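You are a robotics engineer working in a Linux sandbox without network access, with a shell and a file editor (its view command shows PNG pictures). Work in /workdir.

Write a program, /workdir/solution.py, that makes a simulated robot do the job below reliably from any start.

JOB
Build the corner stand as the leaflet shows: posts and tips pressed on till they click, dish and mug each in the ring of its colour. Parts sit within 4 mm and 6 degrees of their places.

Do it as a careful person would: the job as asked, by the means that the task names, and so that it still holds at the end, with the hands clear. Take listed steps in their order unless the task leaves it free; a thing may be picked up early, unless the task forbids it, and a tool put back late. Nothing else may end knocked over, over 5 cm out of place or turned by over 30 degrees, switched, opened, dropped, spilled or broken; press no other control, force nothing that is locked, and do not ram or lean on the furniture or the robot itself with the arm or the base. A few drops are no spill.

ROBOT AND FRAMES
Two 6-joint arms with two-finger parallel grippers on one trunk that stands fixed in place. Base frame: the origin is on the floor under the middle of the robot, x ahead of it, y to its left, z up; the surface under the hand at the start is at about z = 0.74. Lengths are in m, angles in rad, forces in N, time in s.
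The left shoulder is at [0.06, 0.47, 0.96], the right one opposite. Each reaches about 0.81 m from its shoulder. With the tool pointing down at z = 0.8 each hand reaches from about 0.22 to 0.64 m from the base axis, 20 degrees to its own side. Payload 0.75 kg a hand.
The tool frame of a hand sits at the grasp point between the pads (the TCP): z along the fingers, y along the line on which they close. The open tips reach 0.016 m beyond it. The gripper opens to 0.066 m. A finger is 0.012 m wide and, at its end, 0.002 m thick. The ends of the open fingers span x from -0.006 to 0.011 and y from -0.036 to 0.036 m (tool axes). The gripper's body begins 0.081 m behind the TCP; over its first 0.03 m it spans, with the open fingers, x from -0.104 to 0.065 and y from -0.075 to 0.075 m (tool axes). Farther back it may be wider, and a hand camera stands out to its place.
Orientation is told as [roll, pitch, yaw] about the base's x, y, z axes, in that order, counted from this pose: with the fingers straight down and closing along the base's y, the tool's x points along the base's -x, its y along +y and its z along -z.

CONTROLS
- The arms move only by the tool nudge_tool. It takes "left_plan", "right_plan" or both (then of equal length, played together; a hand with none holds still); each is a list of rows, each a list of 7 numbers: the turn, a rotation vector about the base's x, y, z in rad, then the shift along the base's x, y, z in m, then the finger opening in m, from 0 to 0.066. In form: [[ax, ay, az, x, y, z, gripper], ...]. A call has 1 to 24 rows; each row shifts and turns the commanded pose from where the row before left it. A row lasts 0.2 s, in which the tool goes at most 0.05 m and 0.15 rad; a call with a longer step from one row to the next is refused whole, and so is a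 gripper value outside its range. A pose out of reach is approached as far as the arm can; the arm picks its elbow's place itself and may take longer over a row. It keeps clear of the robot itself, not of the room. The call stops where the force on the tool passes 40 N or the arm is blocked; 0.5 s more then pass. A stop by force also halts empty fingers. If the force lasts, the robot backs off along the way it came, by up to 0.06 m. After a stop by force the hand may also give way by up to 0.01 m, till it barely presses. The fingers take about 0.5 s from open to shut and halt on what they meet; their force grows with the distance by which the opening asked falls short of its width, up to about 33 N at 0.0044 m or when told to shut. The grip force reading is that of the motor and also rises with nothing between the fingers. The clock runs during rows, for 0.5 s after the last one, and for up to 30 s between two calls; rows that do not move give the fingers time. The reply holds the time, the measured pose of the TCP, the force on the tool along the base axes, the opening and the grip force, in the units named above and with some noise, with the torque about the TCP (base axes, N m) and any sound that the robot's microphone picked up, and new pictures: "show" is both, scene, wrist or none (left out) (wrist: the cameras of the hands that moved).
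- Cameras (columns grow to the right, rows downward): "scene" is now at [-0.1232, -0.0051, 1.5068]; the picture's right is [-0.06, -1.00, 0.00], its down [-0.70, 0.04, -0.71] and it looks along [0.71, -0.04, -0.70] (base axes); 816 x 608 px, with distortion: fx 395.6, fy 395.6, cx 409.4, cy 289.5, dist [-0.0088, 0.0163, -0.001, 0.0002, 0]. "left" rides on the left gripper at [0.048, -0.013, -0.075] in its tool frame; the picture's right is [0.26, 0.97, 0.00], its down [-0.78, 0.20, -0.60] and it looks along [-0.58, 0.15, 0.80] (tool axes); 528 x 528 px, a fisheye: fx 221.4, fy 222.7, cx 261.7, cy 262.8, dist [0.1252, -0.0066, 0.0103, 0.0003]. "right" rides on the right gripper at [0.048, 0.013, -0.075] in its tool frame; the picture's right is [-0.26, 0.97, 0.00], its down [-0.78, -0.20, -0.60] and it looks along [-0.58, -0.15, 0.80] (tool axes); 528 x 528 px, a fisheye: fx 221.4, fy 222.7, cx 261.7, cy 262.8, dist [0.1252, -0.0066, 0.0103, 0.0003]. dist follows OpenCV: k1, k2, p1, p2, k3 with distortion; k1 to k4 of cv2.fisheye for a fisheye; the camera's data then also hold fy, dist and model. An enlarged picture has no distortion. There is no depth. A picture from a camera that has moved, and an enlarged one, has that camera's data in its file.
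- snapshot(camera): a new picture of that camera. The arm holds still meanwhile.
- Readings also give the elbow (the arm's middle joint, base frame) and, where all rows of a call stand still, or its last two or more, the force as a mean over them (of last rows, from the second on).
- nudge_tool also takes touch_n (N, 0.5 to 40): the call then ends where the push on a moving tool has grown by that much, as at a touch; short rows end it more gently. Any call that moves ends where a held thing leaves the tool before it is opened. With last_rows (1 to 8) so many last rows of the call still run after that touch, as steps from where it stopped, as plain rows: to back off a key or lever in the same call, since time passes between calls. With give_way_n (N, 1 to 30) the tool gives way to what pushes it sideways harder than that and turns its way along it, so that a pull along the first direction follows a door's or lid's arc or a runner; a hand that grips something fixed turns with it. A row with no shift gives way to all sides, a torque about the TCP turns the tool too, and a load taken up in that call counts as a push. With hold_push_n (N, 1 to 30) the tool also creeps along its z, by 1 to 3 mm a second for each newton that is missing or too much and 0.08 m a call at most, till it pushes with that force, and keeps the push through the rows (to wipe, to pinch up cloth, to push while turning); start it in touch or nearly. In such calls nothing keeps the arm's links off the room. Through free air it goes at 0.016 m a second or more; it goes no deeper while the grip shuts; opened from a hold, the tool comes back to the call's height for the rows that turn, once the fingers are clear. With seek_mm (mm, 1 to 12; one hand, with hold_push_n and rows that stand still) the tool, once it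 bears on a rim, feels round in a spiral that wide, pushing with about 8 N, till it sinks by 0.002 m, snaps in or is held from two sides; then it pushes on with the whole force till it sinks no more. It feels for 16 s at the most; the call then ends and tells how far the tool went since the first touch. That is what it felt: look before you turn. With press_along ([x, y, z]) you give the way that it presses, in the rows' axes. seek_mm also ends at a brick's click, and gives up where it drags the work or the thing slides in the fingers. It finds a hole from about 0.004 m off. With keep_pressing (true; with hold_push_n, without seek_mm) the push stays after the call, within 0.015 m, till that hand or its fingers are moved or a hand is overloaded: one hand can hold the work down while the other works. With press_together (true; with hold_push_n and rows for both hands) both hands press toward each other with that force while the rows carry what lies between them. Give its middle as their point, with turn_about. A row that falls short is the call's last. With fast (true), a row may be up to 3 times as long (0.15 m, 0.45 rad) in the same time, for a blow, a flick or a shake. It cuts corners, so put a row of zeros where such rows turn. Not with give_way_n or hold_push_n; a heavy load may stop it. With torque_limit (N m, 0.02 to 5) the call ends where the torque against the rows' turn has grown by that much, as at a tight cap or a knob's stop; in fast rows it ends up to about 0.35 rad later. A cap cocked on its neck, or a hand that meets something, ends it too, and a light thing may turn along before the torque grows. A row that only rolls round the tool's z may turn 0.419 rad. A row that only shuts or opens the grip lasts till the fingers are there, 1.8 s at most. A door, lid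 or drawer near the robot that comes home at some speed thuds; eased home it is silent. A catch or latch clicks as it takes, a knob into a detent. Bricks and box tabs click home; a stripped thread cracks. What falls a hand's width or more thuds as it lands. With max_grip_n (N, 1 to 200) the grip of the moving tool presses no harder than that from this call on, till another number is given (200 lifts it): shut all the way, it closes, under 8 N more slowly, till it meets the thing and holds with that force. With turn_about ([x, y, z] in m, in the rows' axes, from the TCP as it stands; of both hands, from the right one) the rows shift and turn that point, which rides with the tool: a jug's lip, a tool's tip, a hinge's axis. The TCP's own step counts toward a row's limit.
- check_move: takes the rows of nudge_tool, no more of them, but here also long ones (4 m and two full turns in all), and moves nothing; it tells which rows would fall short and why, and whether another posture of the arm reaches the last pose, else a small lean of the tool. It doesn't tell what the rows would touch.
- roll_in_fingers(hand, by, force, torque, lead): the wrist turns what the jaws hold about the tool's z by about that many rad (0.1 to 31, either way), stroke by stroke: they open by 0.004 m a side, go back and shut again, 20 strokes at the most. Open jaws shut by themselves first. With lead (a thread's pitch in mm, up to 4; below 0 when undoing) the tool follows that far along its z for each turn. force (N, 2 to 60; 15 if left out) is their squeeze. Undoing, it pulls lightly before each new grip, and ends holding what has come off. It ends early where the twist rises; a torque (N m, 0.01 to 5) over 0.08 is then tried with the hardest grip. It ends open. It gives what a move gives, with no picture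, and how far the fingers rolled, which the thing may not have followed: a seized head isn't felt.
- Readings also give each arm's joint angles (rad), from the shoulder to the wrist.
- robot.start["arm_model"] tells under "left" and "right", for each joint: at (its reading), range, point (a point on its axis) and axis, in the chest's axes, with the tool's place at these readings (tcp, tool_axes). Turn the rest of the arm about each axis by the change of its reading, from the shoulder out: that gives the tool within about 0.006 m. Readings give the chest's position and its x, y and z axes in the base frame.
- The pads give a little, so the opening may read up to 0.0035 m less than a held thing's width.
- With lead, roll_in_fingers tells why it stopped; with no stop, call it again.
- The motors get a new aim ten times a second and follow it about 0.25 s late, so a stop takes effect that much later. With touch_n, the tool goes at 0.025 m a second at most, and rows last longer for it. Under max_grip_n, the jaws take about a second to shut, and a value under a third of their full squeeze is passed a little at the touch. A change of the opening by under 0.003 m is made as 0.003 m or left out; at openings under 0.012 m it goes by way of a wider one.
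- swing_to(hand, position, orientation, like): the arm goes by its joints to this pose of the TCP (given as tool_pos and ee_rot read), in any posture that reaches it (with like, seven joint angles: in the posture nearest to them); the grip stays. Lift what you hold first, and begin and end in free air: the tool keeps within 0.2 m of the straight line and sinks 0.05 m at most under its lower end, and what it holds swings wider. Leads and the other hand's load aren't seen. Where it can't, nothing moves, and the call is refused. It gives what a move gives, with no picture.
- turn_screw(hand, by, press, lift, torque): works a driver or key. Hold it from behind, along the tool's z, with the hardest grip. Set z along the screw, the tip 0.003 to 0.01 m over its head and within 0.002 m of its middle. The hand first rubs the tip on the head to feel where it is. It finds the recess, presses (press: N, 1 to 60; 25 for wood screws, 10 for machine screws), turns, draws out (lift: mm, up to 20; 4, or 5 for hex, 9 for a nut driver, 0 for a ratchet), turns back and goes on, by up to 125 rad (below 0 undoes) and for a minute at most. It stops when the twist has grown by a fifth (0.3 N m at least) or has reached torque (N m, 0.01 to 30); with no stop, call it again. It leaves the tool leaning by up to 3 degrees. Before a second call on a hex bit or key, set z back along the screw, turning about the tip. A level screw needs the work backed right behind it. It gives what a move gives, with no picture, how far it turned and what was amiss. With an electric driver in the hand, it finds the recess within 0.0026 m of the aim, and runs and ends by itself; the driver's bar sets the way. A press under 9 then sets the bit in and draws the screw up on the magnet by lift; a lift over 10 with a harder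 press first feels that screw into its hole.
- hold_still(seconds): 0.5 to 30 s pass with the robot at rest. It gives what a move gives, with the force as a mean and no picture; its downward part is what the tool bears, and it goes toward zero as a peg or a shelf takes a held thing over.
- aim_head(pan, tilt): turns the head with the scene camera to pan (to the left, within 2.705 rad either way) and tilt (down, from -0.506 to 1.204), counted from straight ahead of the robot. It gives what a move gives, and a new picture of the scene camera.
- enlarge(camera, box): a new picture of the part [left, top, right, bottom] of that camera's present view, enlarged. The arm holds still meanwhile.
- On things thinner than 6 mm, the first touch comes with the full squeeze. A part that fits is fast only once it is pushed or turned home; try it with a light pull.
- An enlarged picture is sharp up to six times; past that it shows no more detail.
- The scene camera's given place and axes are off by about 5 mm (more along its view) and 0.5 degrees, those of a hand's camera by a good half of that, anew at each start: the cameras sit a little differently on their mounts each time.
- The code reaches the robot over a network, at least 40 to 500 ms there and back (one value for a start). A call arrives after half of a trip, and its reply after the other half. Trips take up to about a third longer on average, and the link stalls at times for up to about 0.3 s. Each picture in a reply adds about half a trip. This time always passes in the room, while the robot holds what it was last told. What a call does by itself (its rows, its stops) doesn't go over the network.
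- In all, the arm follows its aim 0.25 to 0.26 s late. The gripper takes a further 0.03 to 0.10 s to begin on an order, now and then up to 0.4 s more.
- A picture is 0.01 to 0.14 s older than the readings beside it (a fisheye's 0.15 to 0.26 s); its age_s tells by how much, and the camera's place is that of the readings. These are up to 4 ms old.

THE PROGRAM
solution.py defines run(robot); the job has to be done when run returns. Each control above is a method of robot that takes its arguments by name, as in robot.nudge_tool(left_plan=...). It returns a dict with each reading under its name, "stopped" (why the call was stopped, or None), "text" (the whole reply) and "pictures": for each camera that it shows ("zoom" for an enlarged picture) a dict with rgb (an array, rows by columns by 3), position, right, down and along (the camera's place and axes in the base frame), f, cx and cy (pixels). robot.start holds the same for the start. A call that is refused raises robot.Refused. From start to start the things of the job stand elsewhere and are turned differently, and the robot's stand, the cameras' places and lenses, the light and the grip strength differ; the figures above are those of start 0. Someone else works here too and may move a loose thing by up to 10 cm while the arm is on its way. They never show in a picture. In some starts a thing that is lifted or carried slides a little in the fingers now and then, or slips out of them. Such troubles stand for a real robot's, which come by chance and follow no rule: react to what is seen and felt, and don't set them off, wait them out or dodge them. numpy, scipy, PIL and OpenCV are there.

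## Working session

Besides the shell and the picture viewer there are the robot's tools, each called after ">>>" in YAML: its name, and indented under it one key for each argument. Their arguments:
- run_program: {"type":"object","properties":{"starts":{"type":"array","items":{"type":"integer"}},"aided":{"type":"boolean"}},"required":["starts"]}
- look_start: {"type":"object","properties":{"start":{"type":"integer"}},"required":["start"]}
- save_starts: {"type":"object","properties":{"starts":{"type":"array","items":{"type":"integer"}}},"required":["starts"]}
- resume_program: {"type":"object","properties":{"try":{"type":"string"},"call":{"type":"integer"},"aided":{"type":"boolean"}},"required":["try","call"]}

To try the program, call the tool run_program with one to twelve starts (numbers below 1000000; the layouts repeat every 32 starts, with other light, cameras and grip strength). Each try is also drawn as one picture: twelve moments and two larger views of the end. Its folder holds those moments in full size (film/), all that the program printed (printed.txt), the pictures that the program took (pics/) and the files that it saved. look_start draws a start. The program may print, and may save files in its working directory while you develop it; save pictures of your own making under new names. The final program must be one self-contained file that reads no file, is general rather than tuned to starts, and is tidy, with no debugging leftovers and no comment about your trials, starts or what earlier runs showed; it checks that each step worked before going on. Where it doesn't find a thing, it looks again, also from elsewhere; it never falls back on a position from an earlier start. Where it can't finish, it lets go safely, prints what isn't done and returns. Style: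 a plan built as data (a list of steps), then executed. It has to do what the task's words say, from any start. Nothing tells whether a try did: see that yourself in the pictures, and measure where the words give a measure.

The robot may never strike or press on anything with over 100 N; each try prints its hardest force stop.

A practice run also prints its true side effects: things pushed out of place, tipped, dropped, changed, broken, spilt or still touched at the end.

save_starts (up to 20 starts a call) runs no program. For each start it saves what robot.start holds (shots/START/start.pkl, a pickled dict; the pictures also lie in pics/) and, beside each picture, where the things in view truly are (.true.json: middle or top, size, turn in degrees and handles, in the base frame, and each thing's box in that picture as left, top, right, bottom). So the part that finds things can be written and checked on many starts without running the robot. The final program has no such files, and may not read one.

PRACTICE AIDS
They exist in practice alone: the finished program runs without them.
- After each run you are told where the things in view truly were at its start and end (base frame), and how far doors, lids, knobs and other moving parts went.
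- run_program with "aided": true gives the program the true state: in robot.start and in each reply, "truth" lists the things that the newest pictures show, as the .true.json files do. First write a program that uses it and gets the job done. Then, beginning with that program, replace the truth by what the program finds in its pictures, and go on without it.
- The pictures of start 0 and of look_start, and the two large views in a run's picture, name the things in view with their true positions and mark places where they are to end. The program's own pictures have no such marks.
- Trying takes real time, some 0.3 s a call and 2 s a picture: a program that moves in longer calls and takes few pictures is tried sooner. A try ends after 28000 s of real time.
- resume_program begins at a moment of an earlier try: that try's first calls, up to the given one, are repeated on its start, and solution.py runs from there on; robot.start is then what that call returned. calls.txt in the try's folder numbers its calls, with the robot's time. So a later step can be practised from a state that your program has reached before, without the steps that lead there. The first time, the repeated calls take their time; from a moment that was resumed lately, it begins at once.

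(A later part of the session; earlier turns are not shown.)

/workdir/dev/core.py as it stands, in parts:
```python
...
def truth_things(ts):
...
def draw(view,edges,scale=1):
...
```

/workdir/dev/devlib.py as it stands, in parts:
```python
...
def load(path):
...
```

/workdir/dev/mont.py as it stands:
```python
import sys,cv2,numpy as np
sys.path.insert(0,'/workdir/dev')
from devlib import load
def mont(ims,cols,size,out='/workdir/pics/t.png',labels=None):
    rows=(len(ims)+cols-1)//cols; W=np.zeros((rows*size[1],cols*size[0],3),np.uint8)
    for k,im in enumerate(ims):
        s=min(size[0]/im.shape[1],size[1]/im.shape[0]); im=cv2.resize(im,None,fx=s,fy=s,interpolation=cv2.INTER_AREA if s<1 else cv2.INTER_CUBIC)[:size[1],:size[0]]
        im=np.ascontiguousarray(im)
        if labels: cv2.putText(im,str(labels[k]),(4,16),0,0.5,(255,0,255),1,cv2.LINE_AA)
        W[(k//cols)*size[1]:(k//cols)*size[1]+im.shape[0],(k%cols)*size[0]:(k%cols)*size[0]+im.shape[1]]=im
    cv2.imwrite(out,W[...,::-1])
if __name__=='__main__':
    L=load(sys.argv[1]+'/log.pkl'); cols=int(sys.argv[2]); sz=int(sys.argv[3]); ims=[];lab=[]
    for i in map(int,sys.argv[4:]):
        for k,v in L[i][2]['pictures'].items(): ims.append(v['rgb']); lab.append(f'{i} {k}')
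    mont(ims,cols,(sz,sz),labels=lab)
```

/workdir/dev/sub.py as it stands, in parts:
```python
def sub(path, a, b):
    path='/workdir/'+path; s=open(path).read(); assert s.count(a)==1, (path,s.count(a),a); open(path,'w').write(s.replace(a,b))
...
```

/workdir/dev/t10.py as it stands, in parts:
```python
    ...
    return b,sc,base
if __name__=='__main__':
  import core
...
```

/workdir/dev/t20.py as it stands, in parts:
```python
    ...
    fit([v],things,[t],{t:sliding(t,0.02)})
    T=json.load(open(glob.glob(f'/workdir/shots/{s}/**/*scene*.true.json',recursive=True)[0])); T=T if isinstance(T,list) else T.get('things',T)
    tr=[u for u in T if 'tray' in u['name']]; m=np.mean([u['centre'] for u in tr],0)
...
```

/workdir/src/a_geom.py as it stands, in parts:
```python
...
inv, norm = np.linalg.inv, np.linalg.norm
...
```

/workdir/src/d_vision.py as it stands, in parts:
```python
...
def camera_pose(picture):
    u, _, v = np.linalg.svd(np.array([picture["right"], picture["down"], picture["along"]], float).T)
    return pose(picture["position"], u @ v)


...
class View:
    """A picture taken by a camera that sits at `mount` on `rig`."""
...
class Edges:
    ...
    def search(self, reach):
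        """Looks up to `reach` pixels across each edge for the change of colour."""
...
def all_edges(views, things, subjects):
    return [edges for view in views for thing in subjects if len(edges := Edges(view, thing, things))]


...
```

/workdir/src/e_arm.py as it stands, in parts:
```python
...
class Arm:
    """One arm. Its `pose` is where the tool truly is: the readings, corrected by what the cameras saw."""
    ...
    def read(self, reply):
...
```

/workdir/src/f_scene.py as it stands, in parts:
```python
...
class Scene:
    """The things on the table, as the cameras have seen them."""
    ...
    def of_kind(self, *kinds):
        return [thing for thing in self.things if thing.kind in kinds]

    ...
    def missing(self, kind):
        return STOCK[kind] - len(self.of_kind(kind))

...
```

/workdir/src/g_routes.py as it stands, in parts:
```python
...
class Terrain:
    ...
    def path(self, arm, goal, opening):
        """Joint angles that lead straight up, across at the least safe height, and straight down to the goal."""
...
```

```bash
cd /workdir && cat src/h_job.py
```

```text
# ----------------------------------------------------------------------------
# Handling the parts
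# ----------------------------------------------------------------------------

GRIPPED_FORCES, TOP_FORCES = np.arange(3, 19, 2.5), np.arange(4, 37, 4.0)
SHOULDERS = {"post": POST_RISE, "tip": 0.021}  # the heights at which the fingertips can press on them from above
FUMBLES = 0.0015 * np.array([(0, 0, 0), (0, 0, 0), (1, 0, 0), (-0.5, 0.87, 0), (-0.5, -0.87, 0)])


class Seat(NamedTuple):
    support: Thing
    offset: np.ndarray  # the part's pose in the support's frame
    depth: float
    tight: float

    @property
    def pose(self):
        return self.support.pose @ self.offset

    def misfit(self, part):
        """How far a part's feet are beside and above their places, at most, and how far it leans."""
        offsets = apply(part.pose, feet_of(part)) - apply(self.pose, feet_of(part))
        return norm(offsets[:, :2], axis=1).max(), offsets[:, Z].max(), np.arccos(min(part.pose[2, 2], 1))

    def has_entered(self, part):
        beside, above, _ = self.misfit(part)
        LOG("down", part, self.pose)
        return beside < 0.004 and above < (self.depth + self.tight) / 2 + 0.0015

    def holds(self, part):
        beside, above, lean = self.misfit(part)
        LOG("down", part, self.pose)
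        return beside < 0.004 and above < self.depth / 2 and lean < 0.06


def feet_of(part):
    """The points by which a part meets its seat."""
    return np.zeros((1, 3)) if part.kind in ROUND else level(PEGS, 0.0)


def held_foot(arm):
    """The middle of the held part's feet, in the tool's frame."""
    return apply(inv(arm.pose) @ arm.held.pose, feet_of(arm.held).mean(0))


def resting(frame, height):
    """The nearest upright pose at a height."""
    return pose((*frame[:2, 3], height), swing(frame[:3, Z], UP) @ frame[:3, :3])


class Hands:
    """What the two arms do with a part; each move is aimed and checked with the cameras."""

    def __init__(self, scene):
        self.scene, self.arms = scene, scene.arms

    def terrain(self, arm):
        return Terrain([thing for thing in self.scene.things if thing is not arm.held])

    def travel(self, arm, goal):
        arm.follow(self.terrain(arm).path(arm, goal, arm.gap if arm.held else arm.opening))

    def park(self, arm):
        """Takes an arm out of the way of the other one and of the head's camera."""
        place = np.array([0.3, 0.55 * arm.side, 1.04])
        if norm(arm.pose[:3, 3] - place) > 0.05:
            self.travel(arm, pose(place) @ leaning(arm.heading(place), 0.3))

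    def take_turn(self, arm):
        self.park(self.arms[arm is self.arms[0]])

    def view_from(self, arm, spot):
        """Holds an arm's camera over a spot on the table, and looks."""
        self.take_turn(arm)
        goals = raised(pose((*spot, TABLE_TOP)) @ leaning(arm.heading(np.r_[spot, 0]), 0.15), np.arange(0.19, 0.36, 0.04))
        room = self.terrain(arm).room(arm, arm.joints_for(goals, JOINT_LOW[2]), arm.opening, 0.03)
        self.travel(arm, goals[np.argmax(room > 0.03)] if room.max() > 0.03 else goals[-1])
        return self.scene.look(arm)

    def pick(self, route):
        arm, part = route.arm, route.part
        grasp, axis = inv(part.pose) @ route.tool, part.pose[:3, Z]

        def over(height):
            return raised(part.pose @ grasp, height)

        close = part.middle[Z] + 0.014
        self.take_turn(arm)
        arm.opening = opening_for(route.width)
        self.travel(arm, over(close + 0.05))
        for height in (close, close / 2):
            self.scene.look(arm, part)
            if part.pose[:3, Z] @ axis < 0.9:
                raise Trouble(f"the {part.kind} lies another way round")
            arm.move(over(height), stride=0.015)
        arm.settle(over(close / 2), np.zeros(3), across=0.0015, tries=2)
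        arm.move(over(0), stride=0.01)
        arm.settle(over(0), np.zeros(3), across=0.001, tries=3)
        LOG("grasp", arm, part, grasp)
        arm.grip(0.0)
        if not -0.004 < arm.gap - route.width < 0.003 or arm.gap < 0.001:
            raise Trouble(f"the fingers did not close on the {part.kind}")
        part.pose = pose(-(inv(arm.pose) @ over(0))[Y, 3] * arm.pose[:3, Y]) @ part.pose
        part.holder, arm.held = arm.hand, part
        if part.kind == "post" and not part.lies and 0.003 < part.place[Z] - TABLE_TOP < 0.01:
            self.scene.things.append(Thing("tray pin", pose(part.place)))
        arm.move(raised(arm.pose, 0.025), stride=0.007)

    def let_go(self, arm):
        """Takes off the pressure, opens the fingers and lifts them clear."""
        part = arm.held
        arm.press(arm.pose, np.zeros(3), [0])
        part.holder = arm.held = None
        arm.grip(opening_for(arm.gap))
        arm.move(raised(arm.pose, max(part.middle[Z], 0.02) + 0.015), stride=0.01)

    def put_down(self, arm, frame):
        part = arm.held
        self.travel(arm, arm.bringing(frame, 0.04))
        self.scene.look(arm, part)
        arm.move(arm.bringing(frame, 0.012))
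        self.scene.look(arm, part)
        arm.settle(arm.bringing(frame, 0.008), apply(inv(arm.pose), part.centre), across=0.003, angle=0.015)
        arm.move(arm.bringing(frame, -0.002), stride=0.005, free=False)
        part.pose = pose((part.place - frame[:3, 3]) * (1, 1, 0)) @ frame
        self.let_go(arm)

    def enter(self, arm, seat):
        """Lowers the held part over its peg or into its ring, as far as it goes freely."""
        part = arm.held
        self.travel(arm, arm.bringing(seat.pose, seat.depth + 0.035))
        self.scene.look(arm, part, seat.support)
        for fumble in pose(FUMBLES):
            for height in (0.014, 0.007):
                arm.move(arm.bringing(seat.pose, seat.depth + height), stride=0.01)
                self.scene.look(arm, part, seat.support)
            goal, foot = fumble @ arm.bringing(seat.pose, seat.tight), held_foot(arm)
            arm.settle(raised(goal, seat.depth - seat.tight + 0.004), foot, angle=0.025 if part.kind in ROUND else 0.009, tries=5)
            LOG("hover", arm, part, seat.pose)
            arm.move(pose(apply(goal, foot) - apply(arm.pose, foot)) @ arm.pose, stride=0.005, free=False)
            arm.press(arm.pose, foot, [1.5])
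            if not arm.clicked and part.kind != "tip":  # too little of a tip shows once it is down
                self.scene.look(arm, part, seat.support)
            if arm.clicked or seat.has_entered(part):
                return
        raise Trouble(f"the {part.kind} does not go down onto its seat")

    def press_in_grip(self, arm, seat):
        """Sets the held part straight on its peg, and presses as hard as the grip holds."""
        goal, foot = arm.bringing(seat.pose, 0), held_foot(arm)
        arm.press(pose(apply(arm.pose, foot) - apply(goal, foot)) @ goal, foot, GRIPPED_FORCES)

    def press_home(self, arm, part, seat):
        """Presses on a part from above with the fingertips till it clicks."""
        axes = arm.pose[:3, :3]
        corner = min(((x, 0, FINGER[0][2]) for x in FINGER[0][0]), key=lambda point: (axes @ point)[Z])

        def over(frame, height):
            return pose(apply(frame, (SHOULDERS[part.kind] + height) * UP) - axes @ corner, axes)

        for _ in range(2):
            arm.move(over(part.pose, 0.014))
            self.scene.look(arm, part, seat.support)
            if not seat.has_entered(part):
                break
            arm.opening = 0.02 if part.kind == "post" else 0.006
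            arm.move(over(part.pose, 0.004), stride=0.005)
            arm.settle(over(part.pose, 0.003), corner, across=0.001)
            arm.grip(0.006)
            arm.move(over(seat.pose, 0), stride=0.005, free=False)
            arm.press(over(seat.pose, 0), corner, TOP_FORCES)
            arm.press(arm.pose, corner, [0])
            arm.grip(0.03)
            arm.move(raised(arm.pose, 0.025), stride=0.01)
            if arm.clicked:
                return
        raise Trouble(f"the {part.kind} did not click")

    def fit_on(self, arm, seat):
        """Puts the held part on its seat; it then belongs to the seat's support.

        A part that has been pressed is never lifted again: it would take a shelf up with it.
        """
        part, arm.clicked = arm.held, False
        try:
            self.enter(arm, seat)
            try:
                if seat.tight and not arm.clicked:
                    self.press_in_grip(arm, seat)
            finally:
                self.let_go(arm)
            part.pose = resting(part.pose, seat.pose[2, 3])
            if not seat.tight:
                self.scene.look(arm, part, seat.support)
                if not seat.holds(part):
                    raise Trouble(f"the {part.kind} does not sit in its place")
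                part.pose, part.holder = resting(part.pose, seat.pose[2, 3]), seat.support
            elif not arm.clicked:
                self.press_home(arm, part, seat)
        finally:
            if seat.tight and arm.clicked:
                part.pose, part.holder, part.fast, arm.held = seat.pose, seat.support, True, None

    def get_clear(self):
        """Frees and parks both arms; a part that has slipped out of the fingers is forgotten."""
        for arm in self.arms:
            arm.rest()
            if arm.held and arm.gap < 0.001:
                self.scene.things.remove(arm.held)
                arm.held = None
            if not arm.held and arm.opening < 0.01:
                arm.grip(min(arm.gap + 0.015, OPEN))
            self.park(arm)


# ----------------------------------------------------------------------------
# The job
# ----------------------------------------------------------------------------

class Step(NamedTuple):
    part: str       # what is put on
    support: str    # the part that carries it
    place: tuple    # in the support's frame
    depth: float    # how far it goes down over a peg or into a ring
    tight: float    # how much of that takes a firm push, which ends in a click

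    def __str__(self):
        return f"{self.part} on the {self.support}"


def leaflet_plan():
    """The leaflet's steps in order."""
    return [*[Step("post", "base", (*peg, SLAB_TOP), depth=0.012, tight=0.001) for peg in PEGS],
            Step("soap shelf", "base", (0, 0, SLAB_TOP + POST_RISE), depth=0.009, tight=0),
            Step("dish", "soap shelf", (*RING, SHELF_FLOOR), depth=0.006, tight=0),
            *[Step("post", "soap shelf", (*peg, STUD_FOOT), depth=0.012, tight=0.001) for peg in PEGS],
            Step("mug shelf", "soap shelf", (0, 0, STUD_FOOT + POST_RISE), depth=0.009, tight=0),
            *[Step("tip", "mug shelf", (*peg, STUD_FOOT), depth=0.009, tight=0.005) for peg in PEGS],
            Step("mug", "mug shelf", (*RING, SHELF_FLOOR), depth=0.006, tight=0)]


NEAR_VIEWPOINTS, FAR_VIEWPOINTS = np.array([(0.4, 0.27), (0.38, 0.06)]), np.array([(0.58, 0.08), (0.62, 0.32)])
MOVES_PER_STEP = 10
KEEP_OUT = [turned("room", [(0.09, 0), (0.09, 0.01), (0, 0.01)])]


class Builder:
    """Carries out a plan: again and again it takes up the first step that is not done."""

    def __init__(self, robot, plan):
        self.scene = Scene(robot, [Arm(robot, name) for name in ("left", "right")])
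        self.hands, self.arms, self.plan = Hands(self.scene), self.scene.arms, plan
        self.troubles = (Trouble, robot.Refused)
        self.prepared, self.ghosts, self.set_aside, self.misses = False, (), [], 0

    def look_around(self, viewpoints):
        """Looks from the hands' cameras, which also shows how the arms truly stand."""
        for arm, spot in itertools.product(self.arms, viewpoints):
            self.scene.search(self.hands.view_from(arm, spot * (1, arm.side)))

    def prepare(self):
        for arm in self.arms:
            self.hands.park(arm)
        self.scene.aim_head()
        for arm in self.arms:
            self.scene.calibrate_camera(arm)
        self.scene.survey()
        self.look_around(NEAR_VIEWPOINTS)
        self.prepared = True

    def take_stock(self):
        self.hands.get_clear()
        self.scene.survey()

    def is_done(self, step):
        return any(part.holder and part.holder.kind == step.support
                   and norm(apply(part.holder.pose, step.place) - part.place) < 0.01
                   for part in self.scene.of_kind(step.part))

    def to_do(self):
        return [step for step in self.plan if not self.is_done(step)]

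    def next_step_for(self, kind):
        return next((step for step in self.to_do() if step.part == kind), None)

    def support_of(self, step):
        """The part that carries a step's seat, or a ghost of it in its place if it is not there yet."""
        if earlier := self.next_step_for(step.support):
            return Thing(step.support, self.support_of(earlier).pose @ pose(earlier.place))
        if self.scene.missing(step.support):
            raise Trouble(f"the {step.support} is not to be seen")
        return self.scene.of_kind(step.support)[0]

    def planner(self, part, ghosts=(), leniency=0.0):
        step = self.next_step_for(part.kind)
        return Planner(self.scene, part, self.support_of(step).pose @ pose(step.place), ghosts, leniency)

    def early_route(self):
        """A route away for a part that the growing stand would hem in."""
        for part in self.scene.loose(*ROUND):
            support = self.support_of(self.next_step_for(part.kind))
            if (support not in self.scene.things and self.set_aside.count(part) < 2
                    and norm((part.centre - support.centre)[:2]) < 2 * support.size):
                planner = self.planner(part, [support], leniency=0.5)
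                if planner.hemmed_in() and np.isfinite((route := planner.relayed()).cost):
                    return route
        return None

    def own_route(self, step):
        """The best route of a part to a step's seat; parts that stand round the dish go first."""
        seat = apply(self.support_of(step).pose, step.place)
        parts = self.scene.loose(step.part)
        parts = [part for part in parts if norm(part.place - seat) < 0.02] or parts
        for leniency in (0.0, 0.8):
            planners = [self.planner(part, leniency=leniency) for part in parts]
            routes = [planner.straight() for planner in planners]
            if cheapest(routes).cost > RELAY_COST + 3:
                routes += [planner.relayed() for planner in planners]
            best = min(routes, key=lambda route: route.cost + sum(25 * norm(route.part.place - dish.place)
                                                                  for dish in self.scene.loose("dish")))
            if np.isfinite(best.cost):
                return best
        return None

    def clearing_route(self, step):
        """A route away for the nearest part that may be in the way of a step's own."""
        pairs = [(norm(other.centre - part.centre), part, other) for part in self.scene.loose(step.part)
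                 for other in self.scene.loose(*ROUND) if other is not part]
        for distance, part, other in sorted(pairs, key=lambda pair: pair[0]):
            if distance < 0.06 + part.size + other.size:
                route = self.planner(other, [Thing("keep out", pose(part.centre), KEEP_OUT)], leniency=0.5).relayed()
                if np.isfinite(route.cost):
                    return route
        return None

    def fetch(self, step):
        """Picks up the part that is to move next."""
        if not self.scene.loose(step.part) or self.scene.missing("base"):
            self.look_around(np.vstack([NEAR_VIEWPOINTS, FAR_VIEWPOINTS]))
        if not self.scene.loose(step.part):
            raise Trouble(f"no loose {step.part} is to be seen")
        route = self.early_route() or self.own_route(step) or self.clearing_route(step)
        if not route:
            for part in self.scene.loose(step.part):
                self.scene.doubt(part)
            raise Trouble(f"no arm can take a {step.part} to its seat")
        LOG("route", step, route)
        self.hands.pick(route)
        self.ghosts, self.misses = route.ghosts, 0
        self.set_aside += [route.part] * bool(route.ghosts)

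    def deliver(self, arm, step):
        """Takes the held part to its seat, or to a stop: on its way there, out of the way, or to be gripped anew."""
        to_seat = step is not None and arm.held.kind == step.part and not self.ghosts and self.misses < 3
        self.misses += 1
        frame, seated = self.planner(arm.held, self.ghosts).place(arm, to_seat)
        LOG("deliver", arm, frame, seated)
        if seated:
            support = self.support_of(step)
            self.hands.fit_on(arm, Seat(support, inv(support.pose) @ frame, step.depth, step.tight))
        else:
            self.hands.put_down(arm, frame)

    def holding_arm(self):
        return next((arm for arm in self.arms if arm.held), None)

    def carry_out(self, step):
        """Makes one move toward a step; after the last step it looks at the whole once more."""
        if not self.prepared:
            self.prepare()
        if not self.holding_arm():
            self.fetch(step)
        self.deliver(self.holding_arm(), step)
        if not self.to_do():
            self.take_stock()

    def attempt(self, action, *arguments):
        """Does an action, and tells whether it went without trouble."""
        try:
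            action(*arguments)
        except self.troubles as trouble:
            print(f"Trouble: {trouble}")
            return False
        return True

    def build(self):
        moves = collections.Counter()
        while (to_do := self.to_do()) and moves[to_do[0]] < MOVES_PER_STEP:
            LOG("state", self)
            moves[to_do[0]] += 1
            if self.attempt(self.carry_out, to_do[0]):
                for arm in self.arms:
                    arm.bad_postures.clear()
            else:
                for arm in self.arms:
                    arm.bad_postures.append(arm.joints)
                self.attempt(self.take_stock)
        for _ in range(3):
            if self.holding_arm():
                self.attempt(self.deliver, self.holding_arm(), None)
            self.attempt(self.hands.get_clear)
        print("Not done: " + ", ".join(map(str, to_do)) if to_do else "The stand is built.")


def run(robot):
    Builder(robot, leaflet_plan()).build()
```

```bash
cd /workdir && cat dev/runner.py dev/core.py dev/brief.sh dev/t8.py dev/both.sh dev/t16.py dev/refit.py dev/sub.py; cat solution.py; nproc
```

```text
import sys,time,io,traceback; sys.path.insert(0,'/workdir/dev')
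import core
from core import *
class P(pickle.Pickler):
    def persistent_id(s,o): return 'robot' if isinstance(o,Rec) else None
def run(robot):
    cv2.setNumThreads(1)
    cfg=json.load(open('/workdir/dev/cfg.json')); rec=Rec(robot); out=open('dev.log','w'); t0=time.time(); S=dict(n=0,truth=[],base=0)
    def say(*a): print('%3d %4.0f'%(rec.n+S['base'],time.time()-t0),*a,file=out,flush=True)
    put=rec._put
    def _put(name,kw,r):
        if r.get('truth') and r.get('pictures'): S['truth']=r['truth']
        if r.get('heard'): say('   heard',r['heard'])
        if r.get('stopped'): say('   STOPPED',r['stopped'])
        put(name,kw,r); rec._last=r
    rec._put=_put
    NAMES={'marble stand base':'base','bamboo post':'post','post tip':'tip','round soap dish':'dish','tooth mug':'mug'}
    def err(t):
        if t is None: return None
        c=[(np.array(u['centre']),u) for u in S['truth'] if NAMES.get(u['name'],u['name'])==t.kind]
        if not c: return None
        mid=apply(t.pose,{'base':(.07,.07,.016),'soap shelf':(.07,.07,.0145),'mug shelf':(.07,.07,.013),'dish':(0,0,.0115),'mug':(0,0,.037)}.get(t.kind,t.middle))
        p,u=min(c,key=lambda a:norm(a[0]-mid)); return mid-p,u
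    def LOG(tag,*a):
        if tag=='camera': say(tag,a[0],mm(a[1]),'q%.2f'%a[2][0])
        elif tag=='found':
            if a[1]>0.2: e=err(a[2]); say(tag,a[0],'%.2f'%a[1],a[2].centre.round(3),'axis',a[2].pose[:3,2].round(1),mm(e[0]) if e else '')
        elif tag=='recheck':
            if a[1]<0.45: say(tag,a[0].kind,'q%.2f share%.2f'%a[1:])
        elif tag=='look':
            sc,arm,part,views,subjects,starts,q=a; S['n']+=1; E=all_edges(views,sc.bodies,subjects)
            for e in E: e.search(3)
            if cfg.get('dump'):
                keep=[(v.rgb,v.gradients) for v in views]
                for v in views: v.rgb=cv2.imencode('.png',v.rgb.astype(np.uint8))[1]; v.gradients={}
                with open('look%03d.pk'%S['n'],'wb') as f: P(f).dump((sc,arm,part,views,subjects))
                for v,(a_,b_) in zip(views,keep): v.rgb,v.gradients=a_,b_
            ims=[draw(v,E) for v in views]; ims=[cv2.resize(im,(int(im.shape[1]*528/im.shape[0]),528)) for im in ims]
            cv2.imwrite('dbg%03d_%s.jpg'%(S['n'],part.kind.replace(' ','') if part else 'x'),np.hstack(ims)[...,::-1],[1,92])
            e=err(part); eb=err((sc.of_kind('base') or [None])[0])
            rel=''
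            if part and part.in_hand: rel=' inhand '+str(mm(twist_between(inv(starts[arm.hand])@starts[part],inv(arm.pose)@part.pose)))
            elif part: rel=' part '+str(mm(twist_between(starts[part],part.pose)[:3]))
            say('  look#%d'%S['n'],'q',np.round(q,2),'hand',mm(twist_between(starts[arm.hand],arm.pose)),rel,*(['err',mm(e[0]-eb[0]),'tilt',e[1]['tilt']] if e and eb else []))
        elif tag=='route':
            r=a[1]; g=inv(r.part.pose)@r.tool; say('ROUTE',r.part.kind+'(aside)'*bool(r.ghosts),'on the x',r.arm.name,'cost %.1f lean %.2f w%.0f'%(r.cost,np.arccos(np.clip(-r.tool[2,2],-1,1)),r.width*1e3),r.part.place.round(3),r.arm.joints_for(r.tool).round(2))
        elif tag=='grasp': arm,part,g=a; say('  grasp miss',mm(twist_between(part.pose@g,arm.pose)))
        elif tag=='deliver': arm,f,seated=a; say(' deliver','seat' if seated else 'stop',f[:3,3].round(3),'gap %.1f'%(arm.gap*1e3),arm.joints_for(f@inv(arm.held.pose)@arm.pose).round(2))
        elif tag in('hover','down'): part,seat=a[-2:]; say('  '+tag,mm(twist_between(seat,part.pose)))
        elif tag=='press': arm,f,st=a; say('  press',f,mm(twist_between(st,arm.pose)),'F',arm.reading('ft_force'))
        elif tag=='state':
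            b=a[0]
            keep,b.troubles=b.troubles,None
            with open('state%03d.pk'%(rec.n+S['base']),'wb') as f: P(f).dump((b,rec.start))
            b.troubles=keep
            if cfg.get('steps') and 13-len(b.to_do())>=cfg['steps']: raise SystemExit
        else: say(tag,*a)
    core.LOG=LOG; core.print=lambda *a:(say('PRINT',*a),print(*a))
    if cfg.get('patch'): exec(open('/workdir/dev/patch.py').read(),core.__dict__)
    try:
        if robot.start.get('time')==0: core.run(rec)
        else:
            u=pickle.Unpickler(open(glob.glob('/workdir/runs/%s*/state%03d.pk'%tuple(cfg['resume']))[0],'rb')); u.persistent_load=lambda p:rec
            b,rec.start=u.load(); [t.reshape(SHAPES[t.kind]) for t in b.scene.things]; S['base']=cfg['resume'][1]; b.troubles=(Trouble,rec.Refused); b.build()
    except SystemExit: pass
    except Exception:
        say(traceback.format_exc()); print('CRASH',traceback.format_exc()[-300:])
    say('end')
import glob,pickle,json,os,sys
sys.path.insert(0,'/workdir/dev')
for _f in sorted('src/'+f for f in os.listdir('/workdir/src') if f.endswith('.py')):
    exec(compile(open('/workdir/'+_f).read(),_f,'exec'))
from devlib import load, Rec
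def LOG(*a): pass
def support(e,tol=1.5): return int((e.found&(abs(e.errors())<tol)).sum())
Edges.support=support
from mont import mont
np.set_printoptions(precision=4, suppress=True, linewidth=170)
def flat_pose(x,y,z,yaw=0.): return pose((x,y,z))@about(Z,yaw)
def mm(t): return (np.array(t)*[1e3,1e3,1e3,57.3,57.3,57.3][:len(t)]).round(1)
def truth_things(ts):
    out=[Thing('table',flat_pose(0,0,0.74))]
    for t in ts:
        n=t['name']; c=np.array(t['centre']); z=c[2]-t['size'][2]/2; yaw=np.radians(t['yaw']-90)
        k={'marble stand base':'base','bamboo post':'post','post tip':'tip','round soap dish':'dish','tooth mug':'mug','black shelf tray':'tray','black post tray':'tray'}.get(n,n)
        if 'leaflet' in n: out.append(Thing('leaflet',flat_pose(c[0],c[1],0.74,np.radians(t['yaw']+90))@pose((-0.0965,0,0)))); continue
        if k not in SHAPES: continue
        if t['tilt']==0: z=t['foot_top_z'][0]
        P=flat_pose(c[0],c[1],z,yaw)
        if k in('base','soap shelf','mug shelf'): P=P@pose((-0.07,-0.07,0))
        if t['tilt']>80 and k=='tip': P=flat_pose(c[0],c[1],0.74,np.pi/2)@lying('tip',1)[0]
        out.append(Thing(k,P))
    return out
def draw(view,edges,scale=1):
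    im=view.rgb.astype(np.uint8); im=cv2.resize(im,None,fx=scale,fy=scale,interpolation=cv2.INTER_CUBIC) if scale!=1 else im
    for e in edges:
        if e.view is not view or not len(e.local): continue
        px=view.project(apply(e.thing.pose,e.local)); ok=e.found&(abs(e.errors())<1.5)
        for p,o in zip(px,ok):
            q=((p+0.5)*scale-0.5)*16
            cv2.circle(im,(int(q[0]),int(q[1])),18,(0,255,255) if o else (255,0,0),-1,cv2.LINE_AA,4)
    return im
def shapes_for(g):
    keep=dict(G); G.update(g); S=make_shapes(); G.update(keep); return S
def calibrate(groups, keys, rounds=6, G=None):
    """groups: list of (views, things, subjects, priors)"""
    from scipy.spatial import cKDTree
    G=dict(G or globals()['G'])
    def setshapes(G):
        S=shapes_for(G)
        for _,things,_,_ in groups:
            for t in things:
                if t.kind in S: t.reshape(S[t.kind])
        return S
    for rd in range(rounds):
        setshapes(G); reach=[8,6,4,3,3,3,3,3,3,3][rd]
        H=np.eye(len(keys))/0.003**2; g=np.zeros(len(keys)); tot=[0,0,0]
        SS=[shapes_for({**G,k:G[k]+2e-5}) for k in keys]
        for views,things,subjects,priors in groups:
            fit(views,things,subjects,priors,(reach,reach)); free=list(priors); E=all_edges(views,things,subjects)
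            for e in E: e.search(reach)
            Js=[];Jg=[];w=[];er=[]
            for e in E:
                eye=apply(inv(e.thing.pose),e.view.eye); sp=max(5/e.view.scale_at(e.thing.centre),0.0006)
                base=e.view.project(apply(e.thing.pose,e.local)); cols=[]
                for S in SS:
                    P=np.vstack([p for s in S[e.thing.kind] for p,_ in s.edges(eye,sp)])
                    d,i=cKDTree(P).query(e.local); c=((e.view.project(apply(e.thing.pose,P[i]))-base)*e.normals).sum(1)/2e-5
                    cols.append(np.where(d<1e-4,c,0))
                Jg.append(np.array(cols).T); Js.append(e.slopes(free)); r=e.errors(); er.append(r); w.append(e.found/(1+(r/(0.4*reach))**2)**2)
                tot[0]+=len(r); tot[1]+=e.support(); tot[2]+=(np.minimum(abs(r),1.5)*e.found).sum()
            Js,Jg,w,er=np.vstack(Js),np.vstack(Jg),np.concatenate(w),np.concatenate(er)
            A=Js.T@(w[:,None]*Js)+block_diag(*[inv(priors[b]) for b in free]); B=Js.T@(w[:,None]*Jg); Ai=inv(A)
            H+=Jg.T@(w[:,None]*Jg)-B.T@Ai@B; g+=Jg.T@(w*er)-B.T@Ai@(Js.T@(w*er))
        st=np.linalg.solve(H,g)
        for k,s in zip(keys,st): G[k]+=s
        print(rd,tot[0],tot[1],'mean err %.3f'%(tot[2]/tot[0]))
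    setshapes(G)
    print(' '.join('%s=%.2f(%.2f)'%(k,G[k]*1e3,s*1e3) for k,s in zip(keys,np.sqrt(np.diag(inv(H))))))
    return G
def load_look(path):
    u=pickle.Unpickler(open(path,'rb')); u.persistent_load=lambda p:None
    sc,arm,part,views,subjects=u.load()
    for v in views: v.rgb=cv2.imdecode(v.rgb,1).astype(np.float32)
    for t in sc.things: t.reshape(SHAPES[t.kind])
    return sc,arm,part,views,subjects
#!/bin/bash
# brief.sh RUNPREFIX : compact log
for d in /workdir/runs/$1*; do echo "== $d"; python3 - $d <<'PY'
import sys,re
last=''; out=[]; qs=[]
def flush():
    global qs
    if out: print(' | '.join(out)+('  minq %.2f/%.2f n%d'%(min(q[0] for q in qs),min(q[1] for q in qs),len(qs)) if qs else '')); out.clear()
    qs=[]
L=open(sys.argv[1]+'/dev.log').read().split('\n')
for i,l in enumerate(L):
    m=re.match(r'\s*(\d+)\s+(\d+)\s+(.*)',l)
    if not m:
        if l: flush(); print(l)
        continue
    n,t,r=m.groups(); r=re.sub(r'\s+',' ',r).replace('[ ','[')
    if r.startswith('look#'):
        q=re.search(r"q \[([^\]]+)\]",r).group(1).split(); qs.append([float(x) for x in q]); last=r.split()[0][4:]
    elif r.startswith('ROUTE'): flush(); m=re.match(r'ROUTE (.*) on the .* (left|right) cost ([\d.]+) lean (\S+)',r); out.append('%s t%s %s %s %s c%s l%s'%(n,t,last,*[g for g in (m[1],m[2][0],m[3],m[4])]))
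    elif r.startswith('deliver'): out.append(r.split()[1])
    elif r.startswith('down'): v=re.search(r'\[([^\]]*)\]',r).group(1).split(); out.append('d(%.1f,%s)'%((float(v[0])**2+float(v[1])**2)**.5,v[2]))
    elif r.startswith('heard'):
        nx=re.search(r'press ([\d.]+)',L[i+1]); out.append(r[6:]+('@'+nx[1] if nx else ''))
    elif r.startswith(('PRINT','STOPPED','Traceback','end','ASIDE')): out.append('**%s %s %s'%(n,last,r)); flush()
flush()
PY
done
import sys,time; sys.path.insert(0,'/workdir/dev')
import core
from core import *
out={}
for s in map(int,sys.argv[1:]):
    L=load(f'/workdir/runs/014_start{s}/log.pkl')
    class R: start=L[3][2]
    sc=Scene(R,[]); head=sc.head
    full=View(L[3][2]['pictures']['scene'],head); zooms=[View(L[i][2]['pictures']['zoom'],head) for i in(4,5)]
    truth=truth_things(L[3][2]['truth']); log={}
    def LOG(tag,kind,q,t,ov,qs):
        if q<0.15: return
        d,u=min([(norm((u.centre-t.centre)[:2]),u) for u in truth if u.kind==kind]+[(9,None)],key=lambda a:a[0])
        ang=0 if u is None or kind=='tray' else (np.degrees(np.arccos(np.clip(u.pose[:3,2]@t.pose[:3,2],-1,1))) if kind in ROUND else np.degrees(norm(twist_between(u.pose,t.pose)[3:])))
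        log.setdefault(kind,[]).append(('%s%.2f%s'%('' if d<0.02 or u is None else 'X',q,'' if ang<25 or d>0.035 else 'a'),ov))
    core.LOG=LOG
    t0=time.time(); sc.search([full]+zooms)
    print(s,'%.0fs'%(time.time()-t0),' | '.join(k+' '+' '.join([a for a,o in v if not o][:STOCK[k]+1]+['('+a+')' for a,o in v if o and a.endswith('a')][:1]) for k,v in log.items()),flush=True)
    pickle.dump((head.pose,[(t.kind,t.pose) for t in sc.things]),open(f'/workdir/dev/found{s}.pk','wb'))
#!/bin/bash
# both.sh script a b c d ... : runs the script on the starts in two processes
export OMP_NUM_THREADS=1 OPENBLAS_NUM_THREADS=1
s=$1; shift; n=$(( ($#+1)/2 ))
python3 $s "${@:1:$n}" > /tmp/a.txt 2>&1 &
python3 $s "${@:$((n+1))}" > /tmp/b.txt 2>&1; wait; cat /tmp/a.txt /tmp/b.txt
import sys; sys.path.insert(0,'/workdir/dev')
from core import *
run=sys.argv[1]
for i in map(int,sys.argv[2:]):
    sc,arm,part,views,subjects=load_look('/workdir/runs/%s/look%03d.pk'%(run,i))
    s=''
    for t in sc.of_kind('base','soap shelf','mug shelf','tray'):
        s+=' %s %s %.1f |'%(t.kind[:4],(apply(t.pose,(.07,.07,0) if t.kind!='tray' else (0,0,0))[:2]*1e3).round(1),np.degrees(np.arctan2(t.pose[1,0],t.pose[0,0]))+90)
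    print(i,s,'head',mm(np.r_[sc.head.pose[:3,3]]))
import sys; sys.path.insert(0,'/workdir/dev')
from core import *
ims=[]
for i in map(int,sys.argv[2].split(',')):
    sc,arm,part,views,subjects=load_look('/workdir/runs/%s/look%03d.pk'%(sys.argv[1],i))
    if part.kind in('dish','mug') and not part.in_hand and part.place[2]>.8: part.pose=resting(part.pose,sc.of_kind('soap shelf' if part.kind=='dish' else 'mug shelf')[0].place[2]+0.014)
    pri={arm.hand:spread(.002,.01)}
    if len(views)>1: pri[sc.head]=spread(.002,.005)
    for t in subjects:
        if t.in_hand or (t is part and t.place[2]>.8): pri[t]=spread(.002,.02)
        elif not t.holder or t.kind in('dish','mug','mug shelf','soap shelf'): pri[t]=sliding(t,.002)
    fit(views,sc.bodies,subjects,pri); print(i,[round(likeness([v],sc.bodies,[part])[0],2) for v in views],part.place,part.pose[:3,2])
    E=all_edges(views,sc.bodies,subjects)
    for e in E: e.search(3)
    for v in views:
        c=v.project(part.centre); h=int(max(40,1.3*part.size*v.scale_at(part.centre))); k=2
        im=np.pad(draw(v,E,k),((800,800),(800,800),(0,0))); x,y=(c*k+800).astype(int); h=min(h*k,500)
        ims.append(cv2.resize(im[y-h:y+h,x-h:x+h],(400,400),interpolation=cv2.INTER_AREA))
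ims+=[0*ims[0]]*(-len(ims)%4)
cv2.imwrite('/workdir/pics/t.png',np.vstack([np.hstack(ims[k:k+4]) for k in range(0,len(ims),4)])[...,::-1])
def sub(path, a, b):
    path='/workdir/'+path; s=open(path).read(); assert s.count(a)==1, (path,s.count(a),a); open(path,'w').write(s.replace(a,b))
def between(path, a, b, new):
    path='/workdir/'+path; s=open(path).read(); i=s.index(a); j=s.index(b,i+1) if b else len(s); open(path,'w').write(s[:i]+new+s[j:])
import sys
sys.path.insert(0, '/workdir/dev')
import runner


def run(robot):
    runner.run(robot)
2
```

```bash
cd /workdir && grep -n -E "found|recheck" runs/025_start4/dev.log | head -60
```

```text
3: 12   52 found tray 0.75 [ 0.465 -0.052  0.745] axis [-0.  0.  1.] 
4: 12   53 found tray 0.39 [0.336 0.486 0.746] axis [-0.  0.  1.] 
5: 12   62 found leaflet 0.69 [0.716 0.192 0.874] axis [-0.  0.  1.] 
6: 12  144 found base 0.91 [0.45  0.193 0.757] axis [-0. -0.  1.] [ 1.9  4.  -0. ]
7: 12  146 found soap shelf 0.87 [0.366 0.4   0.76 ] axis [ 0. -0.  1.] [0.2 2.8 0.5]
8: 12  146 found mug shelf 0.83 [0.54  0.403 0.753] axis [0. 0. 1.] [ 3.8  5.5 -5. ]
9: 12  156 found post 0.71 [ 0.422 -0.001  0.792] axis [0. 0. 1.] [ 7.2  4.3 -0. ]
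10: 12  157 found post 0.74 [ 0.488 -0.001  0.792] axis [ 0. -0.  1.] [ 7.7  4.2 -0. ]
11: 12  157 found post 0.60 [ 0.412 -0.055  0.792] axis [-0.  0.  1.] [-3.   4.7 -0. ]
12: 12  157 found post 0.58 [ 0.412 -0.11   0.792] axis [-0.  0.  1.] [-2.7  5.4 -0. ]
13: 12  158 found post 0.57 [ 0.488 -0.111  0.792] axis [0. 0. 1.] [8.1 3.7 0. ]
14: 12  158 found post 0.55 [ 0.488 -0.056  0.792] axis [ 0. -0.  1.] [ 7.9  3.7 -0. ]
15: 12  162 found mug 0.94 [ 0.565 -0.098  0.783] axis [0. 0. 1.] [2.4 4.7 0. ]
16: 12  167 found dish 0.83 [ 0.565 -0.012  0.758] axis [ 0. -0.  1.] [ 1.8  4.8 -0.5]
17: 16  239 found tip 0.86 [0.483 0.066 0.751] axis [ 0. -0.  1.] [ 1.4  3.9 -0. ]
18: 16  239 found tip 0.84 [0.302 0.057 0.751] axis [-0. -0.  1.] [ 2.3  3.4 -0. ]
19: 16  239 found tip 0.79 [0.321 0.007 0.756] axis [-0. -0.  1.] [ 2.5  3.5 -0. ]
35: 71  366 recheck tray q0.35 share0.83
36: 71  368 found post 0.36 [ 0.418 -0.056  0.792] axis [-0.  0.  1.] [ 2.5  4.2 -0. ]
89:189  573 recheck tray q0.38 share0.83
90:189  574 found post 0.65 [ 0.423 -0.111  0.792] axis [-0. -0.  1.] [ 8.4  4.3 -0. ]
199:453 1142 recheck tray q0.25 share1.00
203:465 1176 recheck tray q0.26 share1.00
207:477 1207 recheck tray q0.26 share1.00
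211:491 1242 recheck tray q0.26 share1.00
215:505 1277 recheck tray q0.26 share1.00
219:519 1312 recheck tray q0.26 share1.00
223:533 1350 recheck tray q0.25 share1.00
345:826 2109 recheck tray q0.30 share1.00
```

```bash
cd /workdir && ls runs/025_start4 | head -20; head -22 runs/025_start4/calls.txt | cut -c1-150; python3 - <<'E'
import json,glob
f=glob.glob('/workdir/shots/4/**/*scene*.true.json',recursive=True)[0]
for t in json.load(open(f)) if isinstance(json.load(open(f)),list) else json.load(open(f))['things']:
    print(t['name'],t.get('centre'),t.get('yaw'))
E
sed -n 1,129p dev/devlib.py | grep -n -A25 "class Rec"
```

```text
calls.txt
dbg001_x.jpg
dbg002_x.jpg
dbg003_x.jpg
dbg004_x.jpg
dbg005_tip.jpg
dbg006_tip.jpg
dbg007_tip.jpg
dbg008_tip.jpg
dbg009_post.jpg
dbg010_post.jpg
dbg011_post.jpg
dbg012_post.jpg
dbg013_post.jpg
dbg014_post.jpg
dbg015_post.jpg
dbg016_post.jpg
dbg017_post.jpg
dbg018_post.jpg
dbg019_post.jpg
1 5.7 s nudge_tool
2 7.9 s nudge_tool
3 13.7 s nudge_tool
4 16.7 s nudge_tool
5 18.2 s aim_head
6 18.7 s snapshot
7 19.5 s snapshot
8 20.2 s snapshot
9 20.8 s enlarge
10 21.3 s enlarge
11 21.8 s enlarge
12 22.4 s enlarge
13 52.9 s enlarge
14 53.4 s enlarge
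15 53.9 s enlarge
16 54.4 s enlarge
17 73.6 s nudge_tool
18 75.3 s nudge_tool
19 76.3 s nudge_tool
20 76.7 s snapshot
21 81.6 s nudge_tool
22 82.7 s nudge_tool
marble stand base [0.448, 0.189, 0.756] -88.0
soap shelf [0.366, 0.397, 0.759] -90.0
mug shelf [0.536, 0.398, 0.758] -90.0
round soap dish [0.563, -0.017, 0.757] -90.0
tooth mug [0.563, -0.103, 0.782] -90.0
bamboo post [0.48, -0.005, 0.792] -90.0
bamboo post [0.48, -0.06, 0.792] -90.0
bamboo post [0.48, -0.115, 0.792] -90.0
bamboo post [0.415, -0.005, 0.792] -90.0
bamboo post [0.415, -0.06, 0.792] -90.0
bamboo post [0.415, -0.115, 0.792] -90.0
post tip [0.3, 0.054, 0.751] -54.0
post tip [0.482, 0.062, 0.751] 176.0
post tip [0.319, 0.004, 0.756] -92.0
black post tray [0.445, -0.06, 0.747] -90.0
black shelf tray [0.451, 0.397, 0.745] -90.0
77:class Rec:
78-    """wraps the robot and logs calls + replies (pictures as png bytes)"""
79-    def __init__(s, robot, name='log.pkl'):
80-        s._r=robot; s.start=robot.start; s.Refused=robot.Refused; s._f=open(name,'wb'); s.n=0
81-        s._put('start',{},robot.start)
82-    def _put(s,name,kw,r):
83-        import cv2
84-        r=dict(r); r['pictures']={k:{**v,'rgb':cv2.imencode('.jpg',v['rgb'],[1,97])[1]} for k,v in r.get('pictures',{}).items()}
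85-        pickle.dump((name,kw,r),s._f); s._f.flush()
86-    def __getattr__(s,name):
87-        def call(**kw):
88-            r=getattr(s._r,name)(**kw); s.n+=1; s._put(name,kw,r); return r
89-        return call
90-def load(path):
91-    import cv2
92-    out=[]
93-    with open(path,'rb') as f:
94-        while True:
95-            try: n,kw,r=pickle.load(f)
96-            except EOFError: break
97-            for v in r['pictures'].values(): v['rgb']=cv2.imdecode(v['rgb'],1)
98-            out.append((n,kw,r))
99-    return out
100-def corners(t):
101-    c=np.array(t['centre']); s=np.array(t['size'])/2
102-    g=np.array([[a,b,d] for a in(-1,1) for b in(-1,1) for d in(-1,1)])*s
```

```bash
cd /workdir && cat > dev/t21.py <<'E'
# replay the first survey of a run offline: t21.py RUN [RUN..]; draws pics/t.png for the last
import sys,time; sys.path.insert(0,'/workdir/dev')
import core
from core import *
cv2.setNumThreads(1)
def replay(run,draw_it=False):
    L=[]
    with open(glob.glob(f'/workdir/runs/{run}*/log.pkl')[0],'rb') as f:
        while len(L)<22:
            n,kw,r=pickle.load(f)
            for v in r['pictures'].values(): v['rgb']=cv2.imdecode(v['rgb'],1)
            L.append((n,kw,r))
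    class R: start=L[0][2]
    arms=[Arm(R,n) for n in('left','right')]
    ih=[i for i,l in enumerate(L) if l[0]=='aim_head'][0]
    for a in arms: a.read(L[ih][2])
    sc=Scene(R,arms); sc.head.pose=camera_pose(L[ih][2]['pictures']['scene'])
    i0=[i for i,l in enumerate(L) if l[0]=='snapshot' and l[1]['camera']=='scene'][0]
    views=[View(L[i0][2]['pictures']['scene'],sc.head)]+[View(L[i][2]['pictures']['zoom'],sc.head) for i in range(i0+1,i0+5)]
    rest=[View(l[2]['pictures']['zoom'],sc.head) for l in L[i0+5:] if l[0]=='enlarge']
    sc.close_ups=lambda things: rest or views[1:]
    s=int(run.split('start')[1])%32
    tj=json.load(open(glob.glob(f'/workdir/shots/{s}/**/*scene*.true.json',recursive=True)[0]))
    truth=truth_things(L[i0][2].get('truth') or (tj if isinstance(tj,list) else tj['things']))
    qs={}
    def LOG(tag,*a):
        if tag=='found': qs[a[2]]=a[1]
    core.LOG=LOG; t0=time.time()
    sc.search(views)
    out={}
    def err(t):
        d,u=min([(norm((u.centre-t.centre)[:2]),u) for u in truth if u.kind==t.kind]+[(9,t)],key=lambda a:a[0]); return (t.centre-u.centre)[:2]
    bias=np.median([err(t) for t in sc.of_kind('base','dish','mug','tip')],axis=0)
    for t in sc.of_kind(*STOCK):
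        e=(err(t)-bias)*1e3; out.setdefault(t.kind,[]).append('%.2f%s'%(qs[t],'(%.0f,%.0f)'%tuple(e) if norm(e)>(2.5 if t.kind!='leaflet' else 15) else ''))
    print(run,'%.0fs'%(time.time()-t0),' | '.join(k[:4]+' '+' '.join(v) for k,v in out.items()),'MISSING '+str([k for k in STOCK if sc.missing(k)]) if any(map(sc.missing,STOCK)) else '',flush=True)
    if draw_it:
        E=all_edges(views,sc.bodies,sc.of_kind(*STOCK))
        for e in E: e.search(3)
        ims=[draw(v,E) for v in views]+[draw(views[0],[])]
        cv2.imwrite('/workdir/pics/t.png',np.vstack([np.hstack(ims[:2]),np.hstack(ims[2:4]),np.hstack(ims[4:6])])[...,::-1])
    return sc,views,truth
if __name__=='__main__':
    for run in sys.argv[1:]: replay(run,len(sys.argv)==2)
E
OMP_NUM_THREADS=1 python3 dev/t21.py 025_start4
```

```text
025_start4 58s tray 0.75(-5,-457) 0.44(1,3) | leaf 0.66 | soap 0.95(-2,1) | base 0.89 | mug  0.80(-3,0) | post 0.68(-5,-0) 0.67(6,-0) 0.59(-4,-0) 0.54(-4,1) 0.59(-4,1) 0.51(11,-1) | mug 0.91 | dish 0.79 | tip 0.82 0.80 0.70 Traceback (most recent call last):
  File "/workdir/dev/t21.py", line 44, in <module>
    for run in sys.argv[1:]: replay(run,len(sys.argv)==2)
                             ~~~~~~^^^^^^^^^^^^^^^^^^^^^^
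  File "/workdir/dev/t21.py", line 41, in replay
    cv2.imwrite('/workdir/pics/t.png',np.vstack([np.hstack(ims[:2]),np.hstack(ims[2:4]),np.hstack(ims[4:6])])[...,::-1])
                                                 ~~~~~~~~~^^^^^^^^^
    return _nx.concatenate(arrs, 1, dtype=dtype, casting=casting)
           ~~~~~~~~~~~~~~~^^^^^^^^^^^^^^^^^^^^^^^^^^^^^^^^^^^^^^^
ValueError: all the input array dimensions except for the concatenation axis must match exactly, but along dimension 0, the array at index 0 has size 608 and the array at index 1 has size 606
```

```bash
cd /workdir && python3 - <<'E'
import sys; sys.path.insert(0,'dev')
from sub import *
sub('dev/t21.py',"        cv2.imwrite('/workdir/pics/t.png'","        ims=[cv2.resize(im,(816,608)) for im in ims]\n        cv2.imwrite('/workdir/pics/t.png'")
sub('dev/core.py',"'black shelf tray':'tray','black post tray':'tray'}.get(n,n)","'black shelf tray':'tray','black post tray':'tray'}.get(n,'tray' if 'tray' in n else n)")
E
OMP_NUM_THREADS=1 python3 dev/t21.py 025_start4
```

```text
025_start4 65s tray 0.75(-5,-457) 0.44(1,3) | leaf 0.66 | soap 0.95(-2,1) | base 0.89 | mug  0.80(-3,0) | post 0.68(-5,-0) 0.67(6,-0) 0.59(-4,-0) 0.54(-4,1) 0.59(-4,1) 0.51(11,-1) | mug 0.91 | dish 0.79 | tip 0.82 0.80 0.70 
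```

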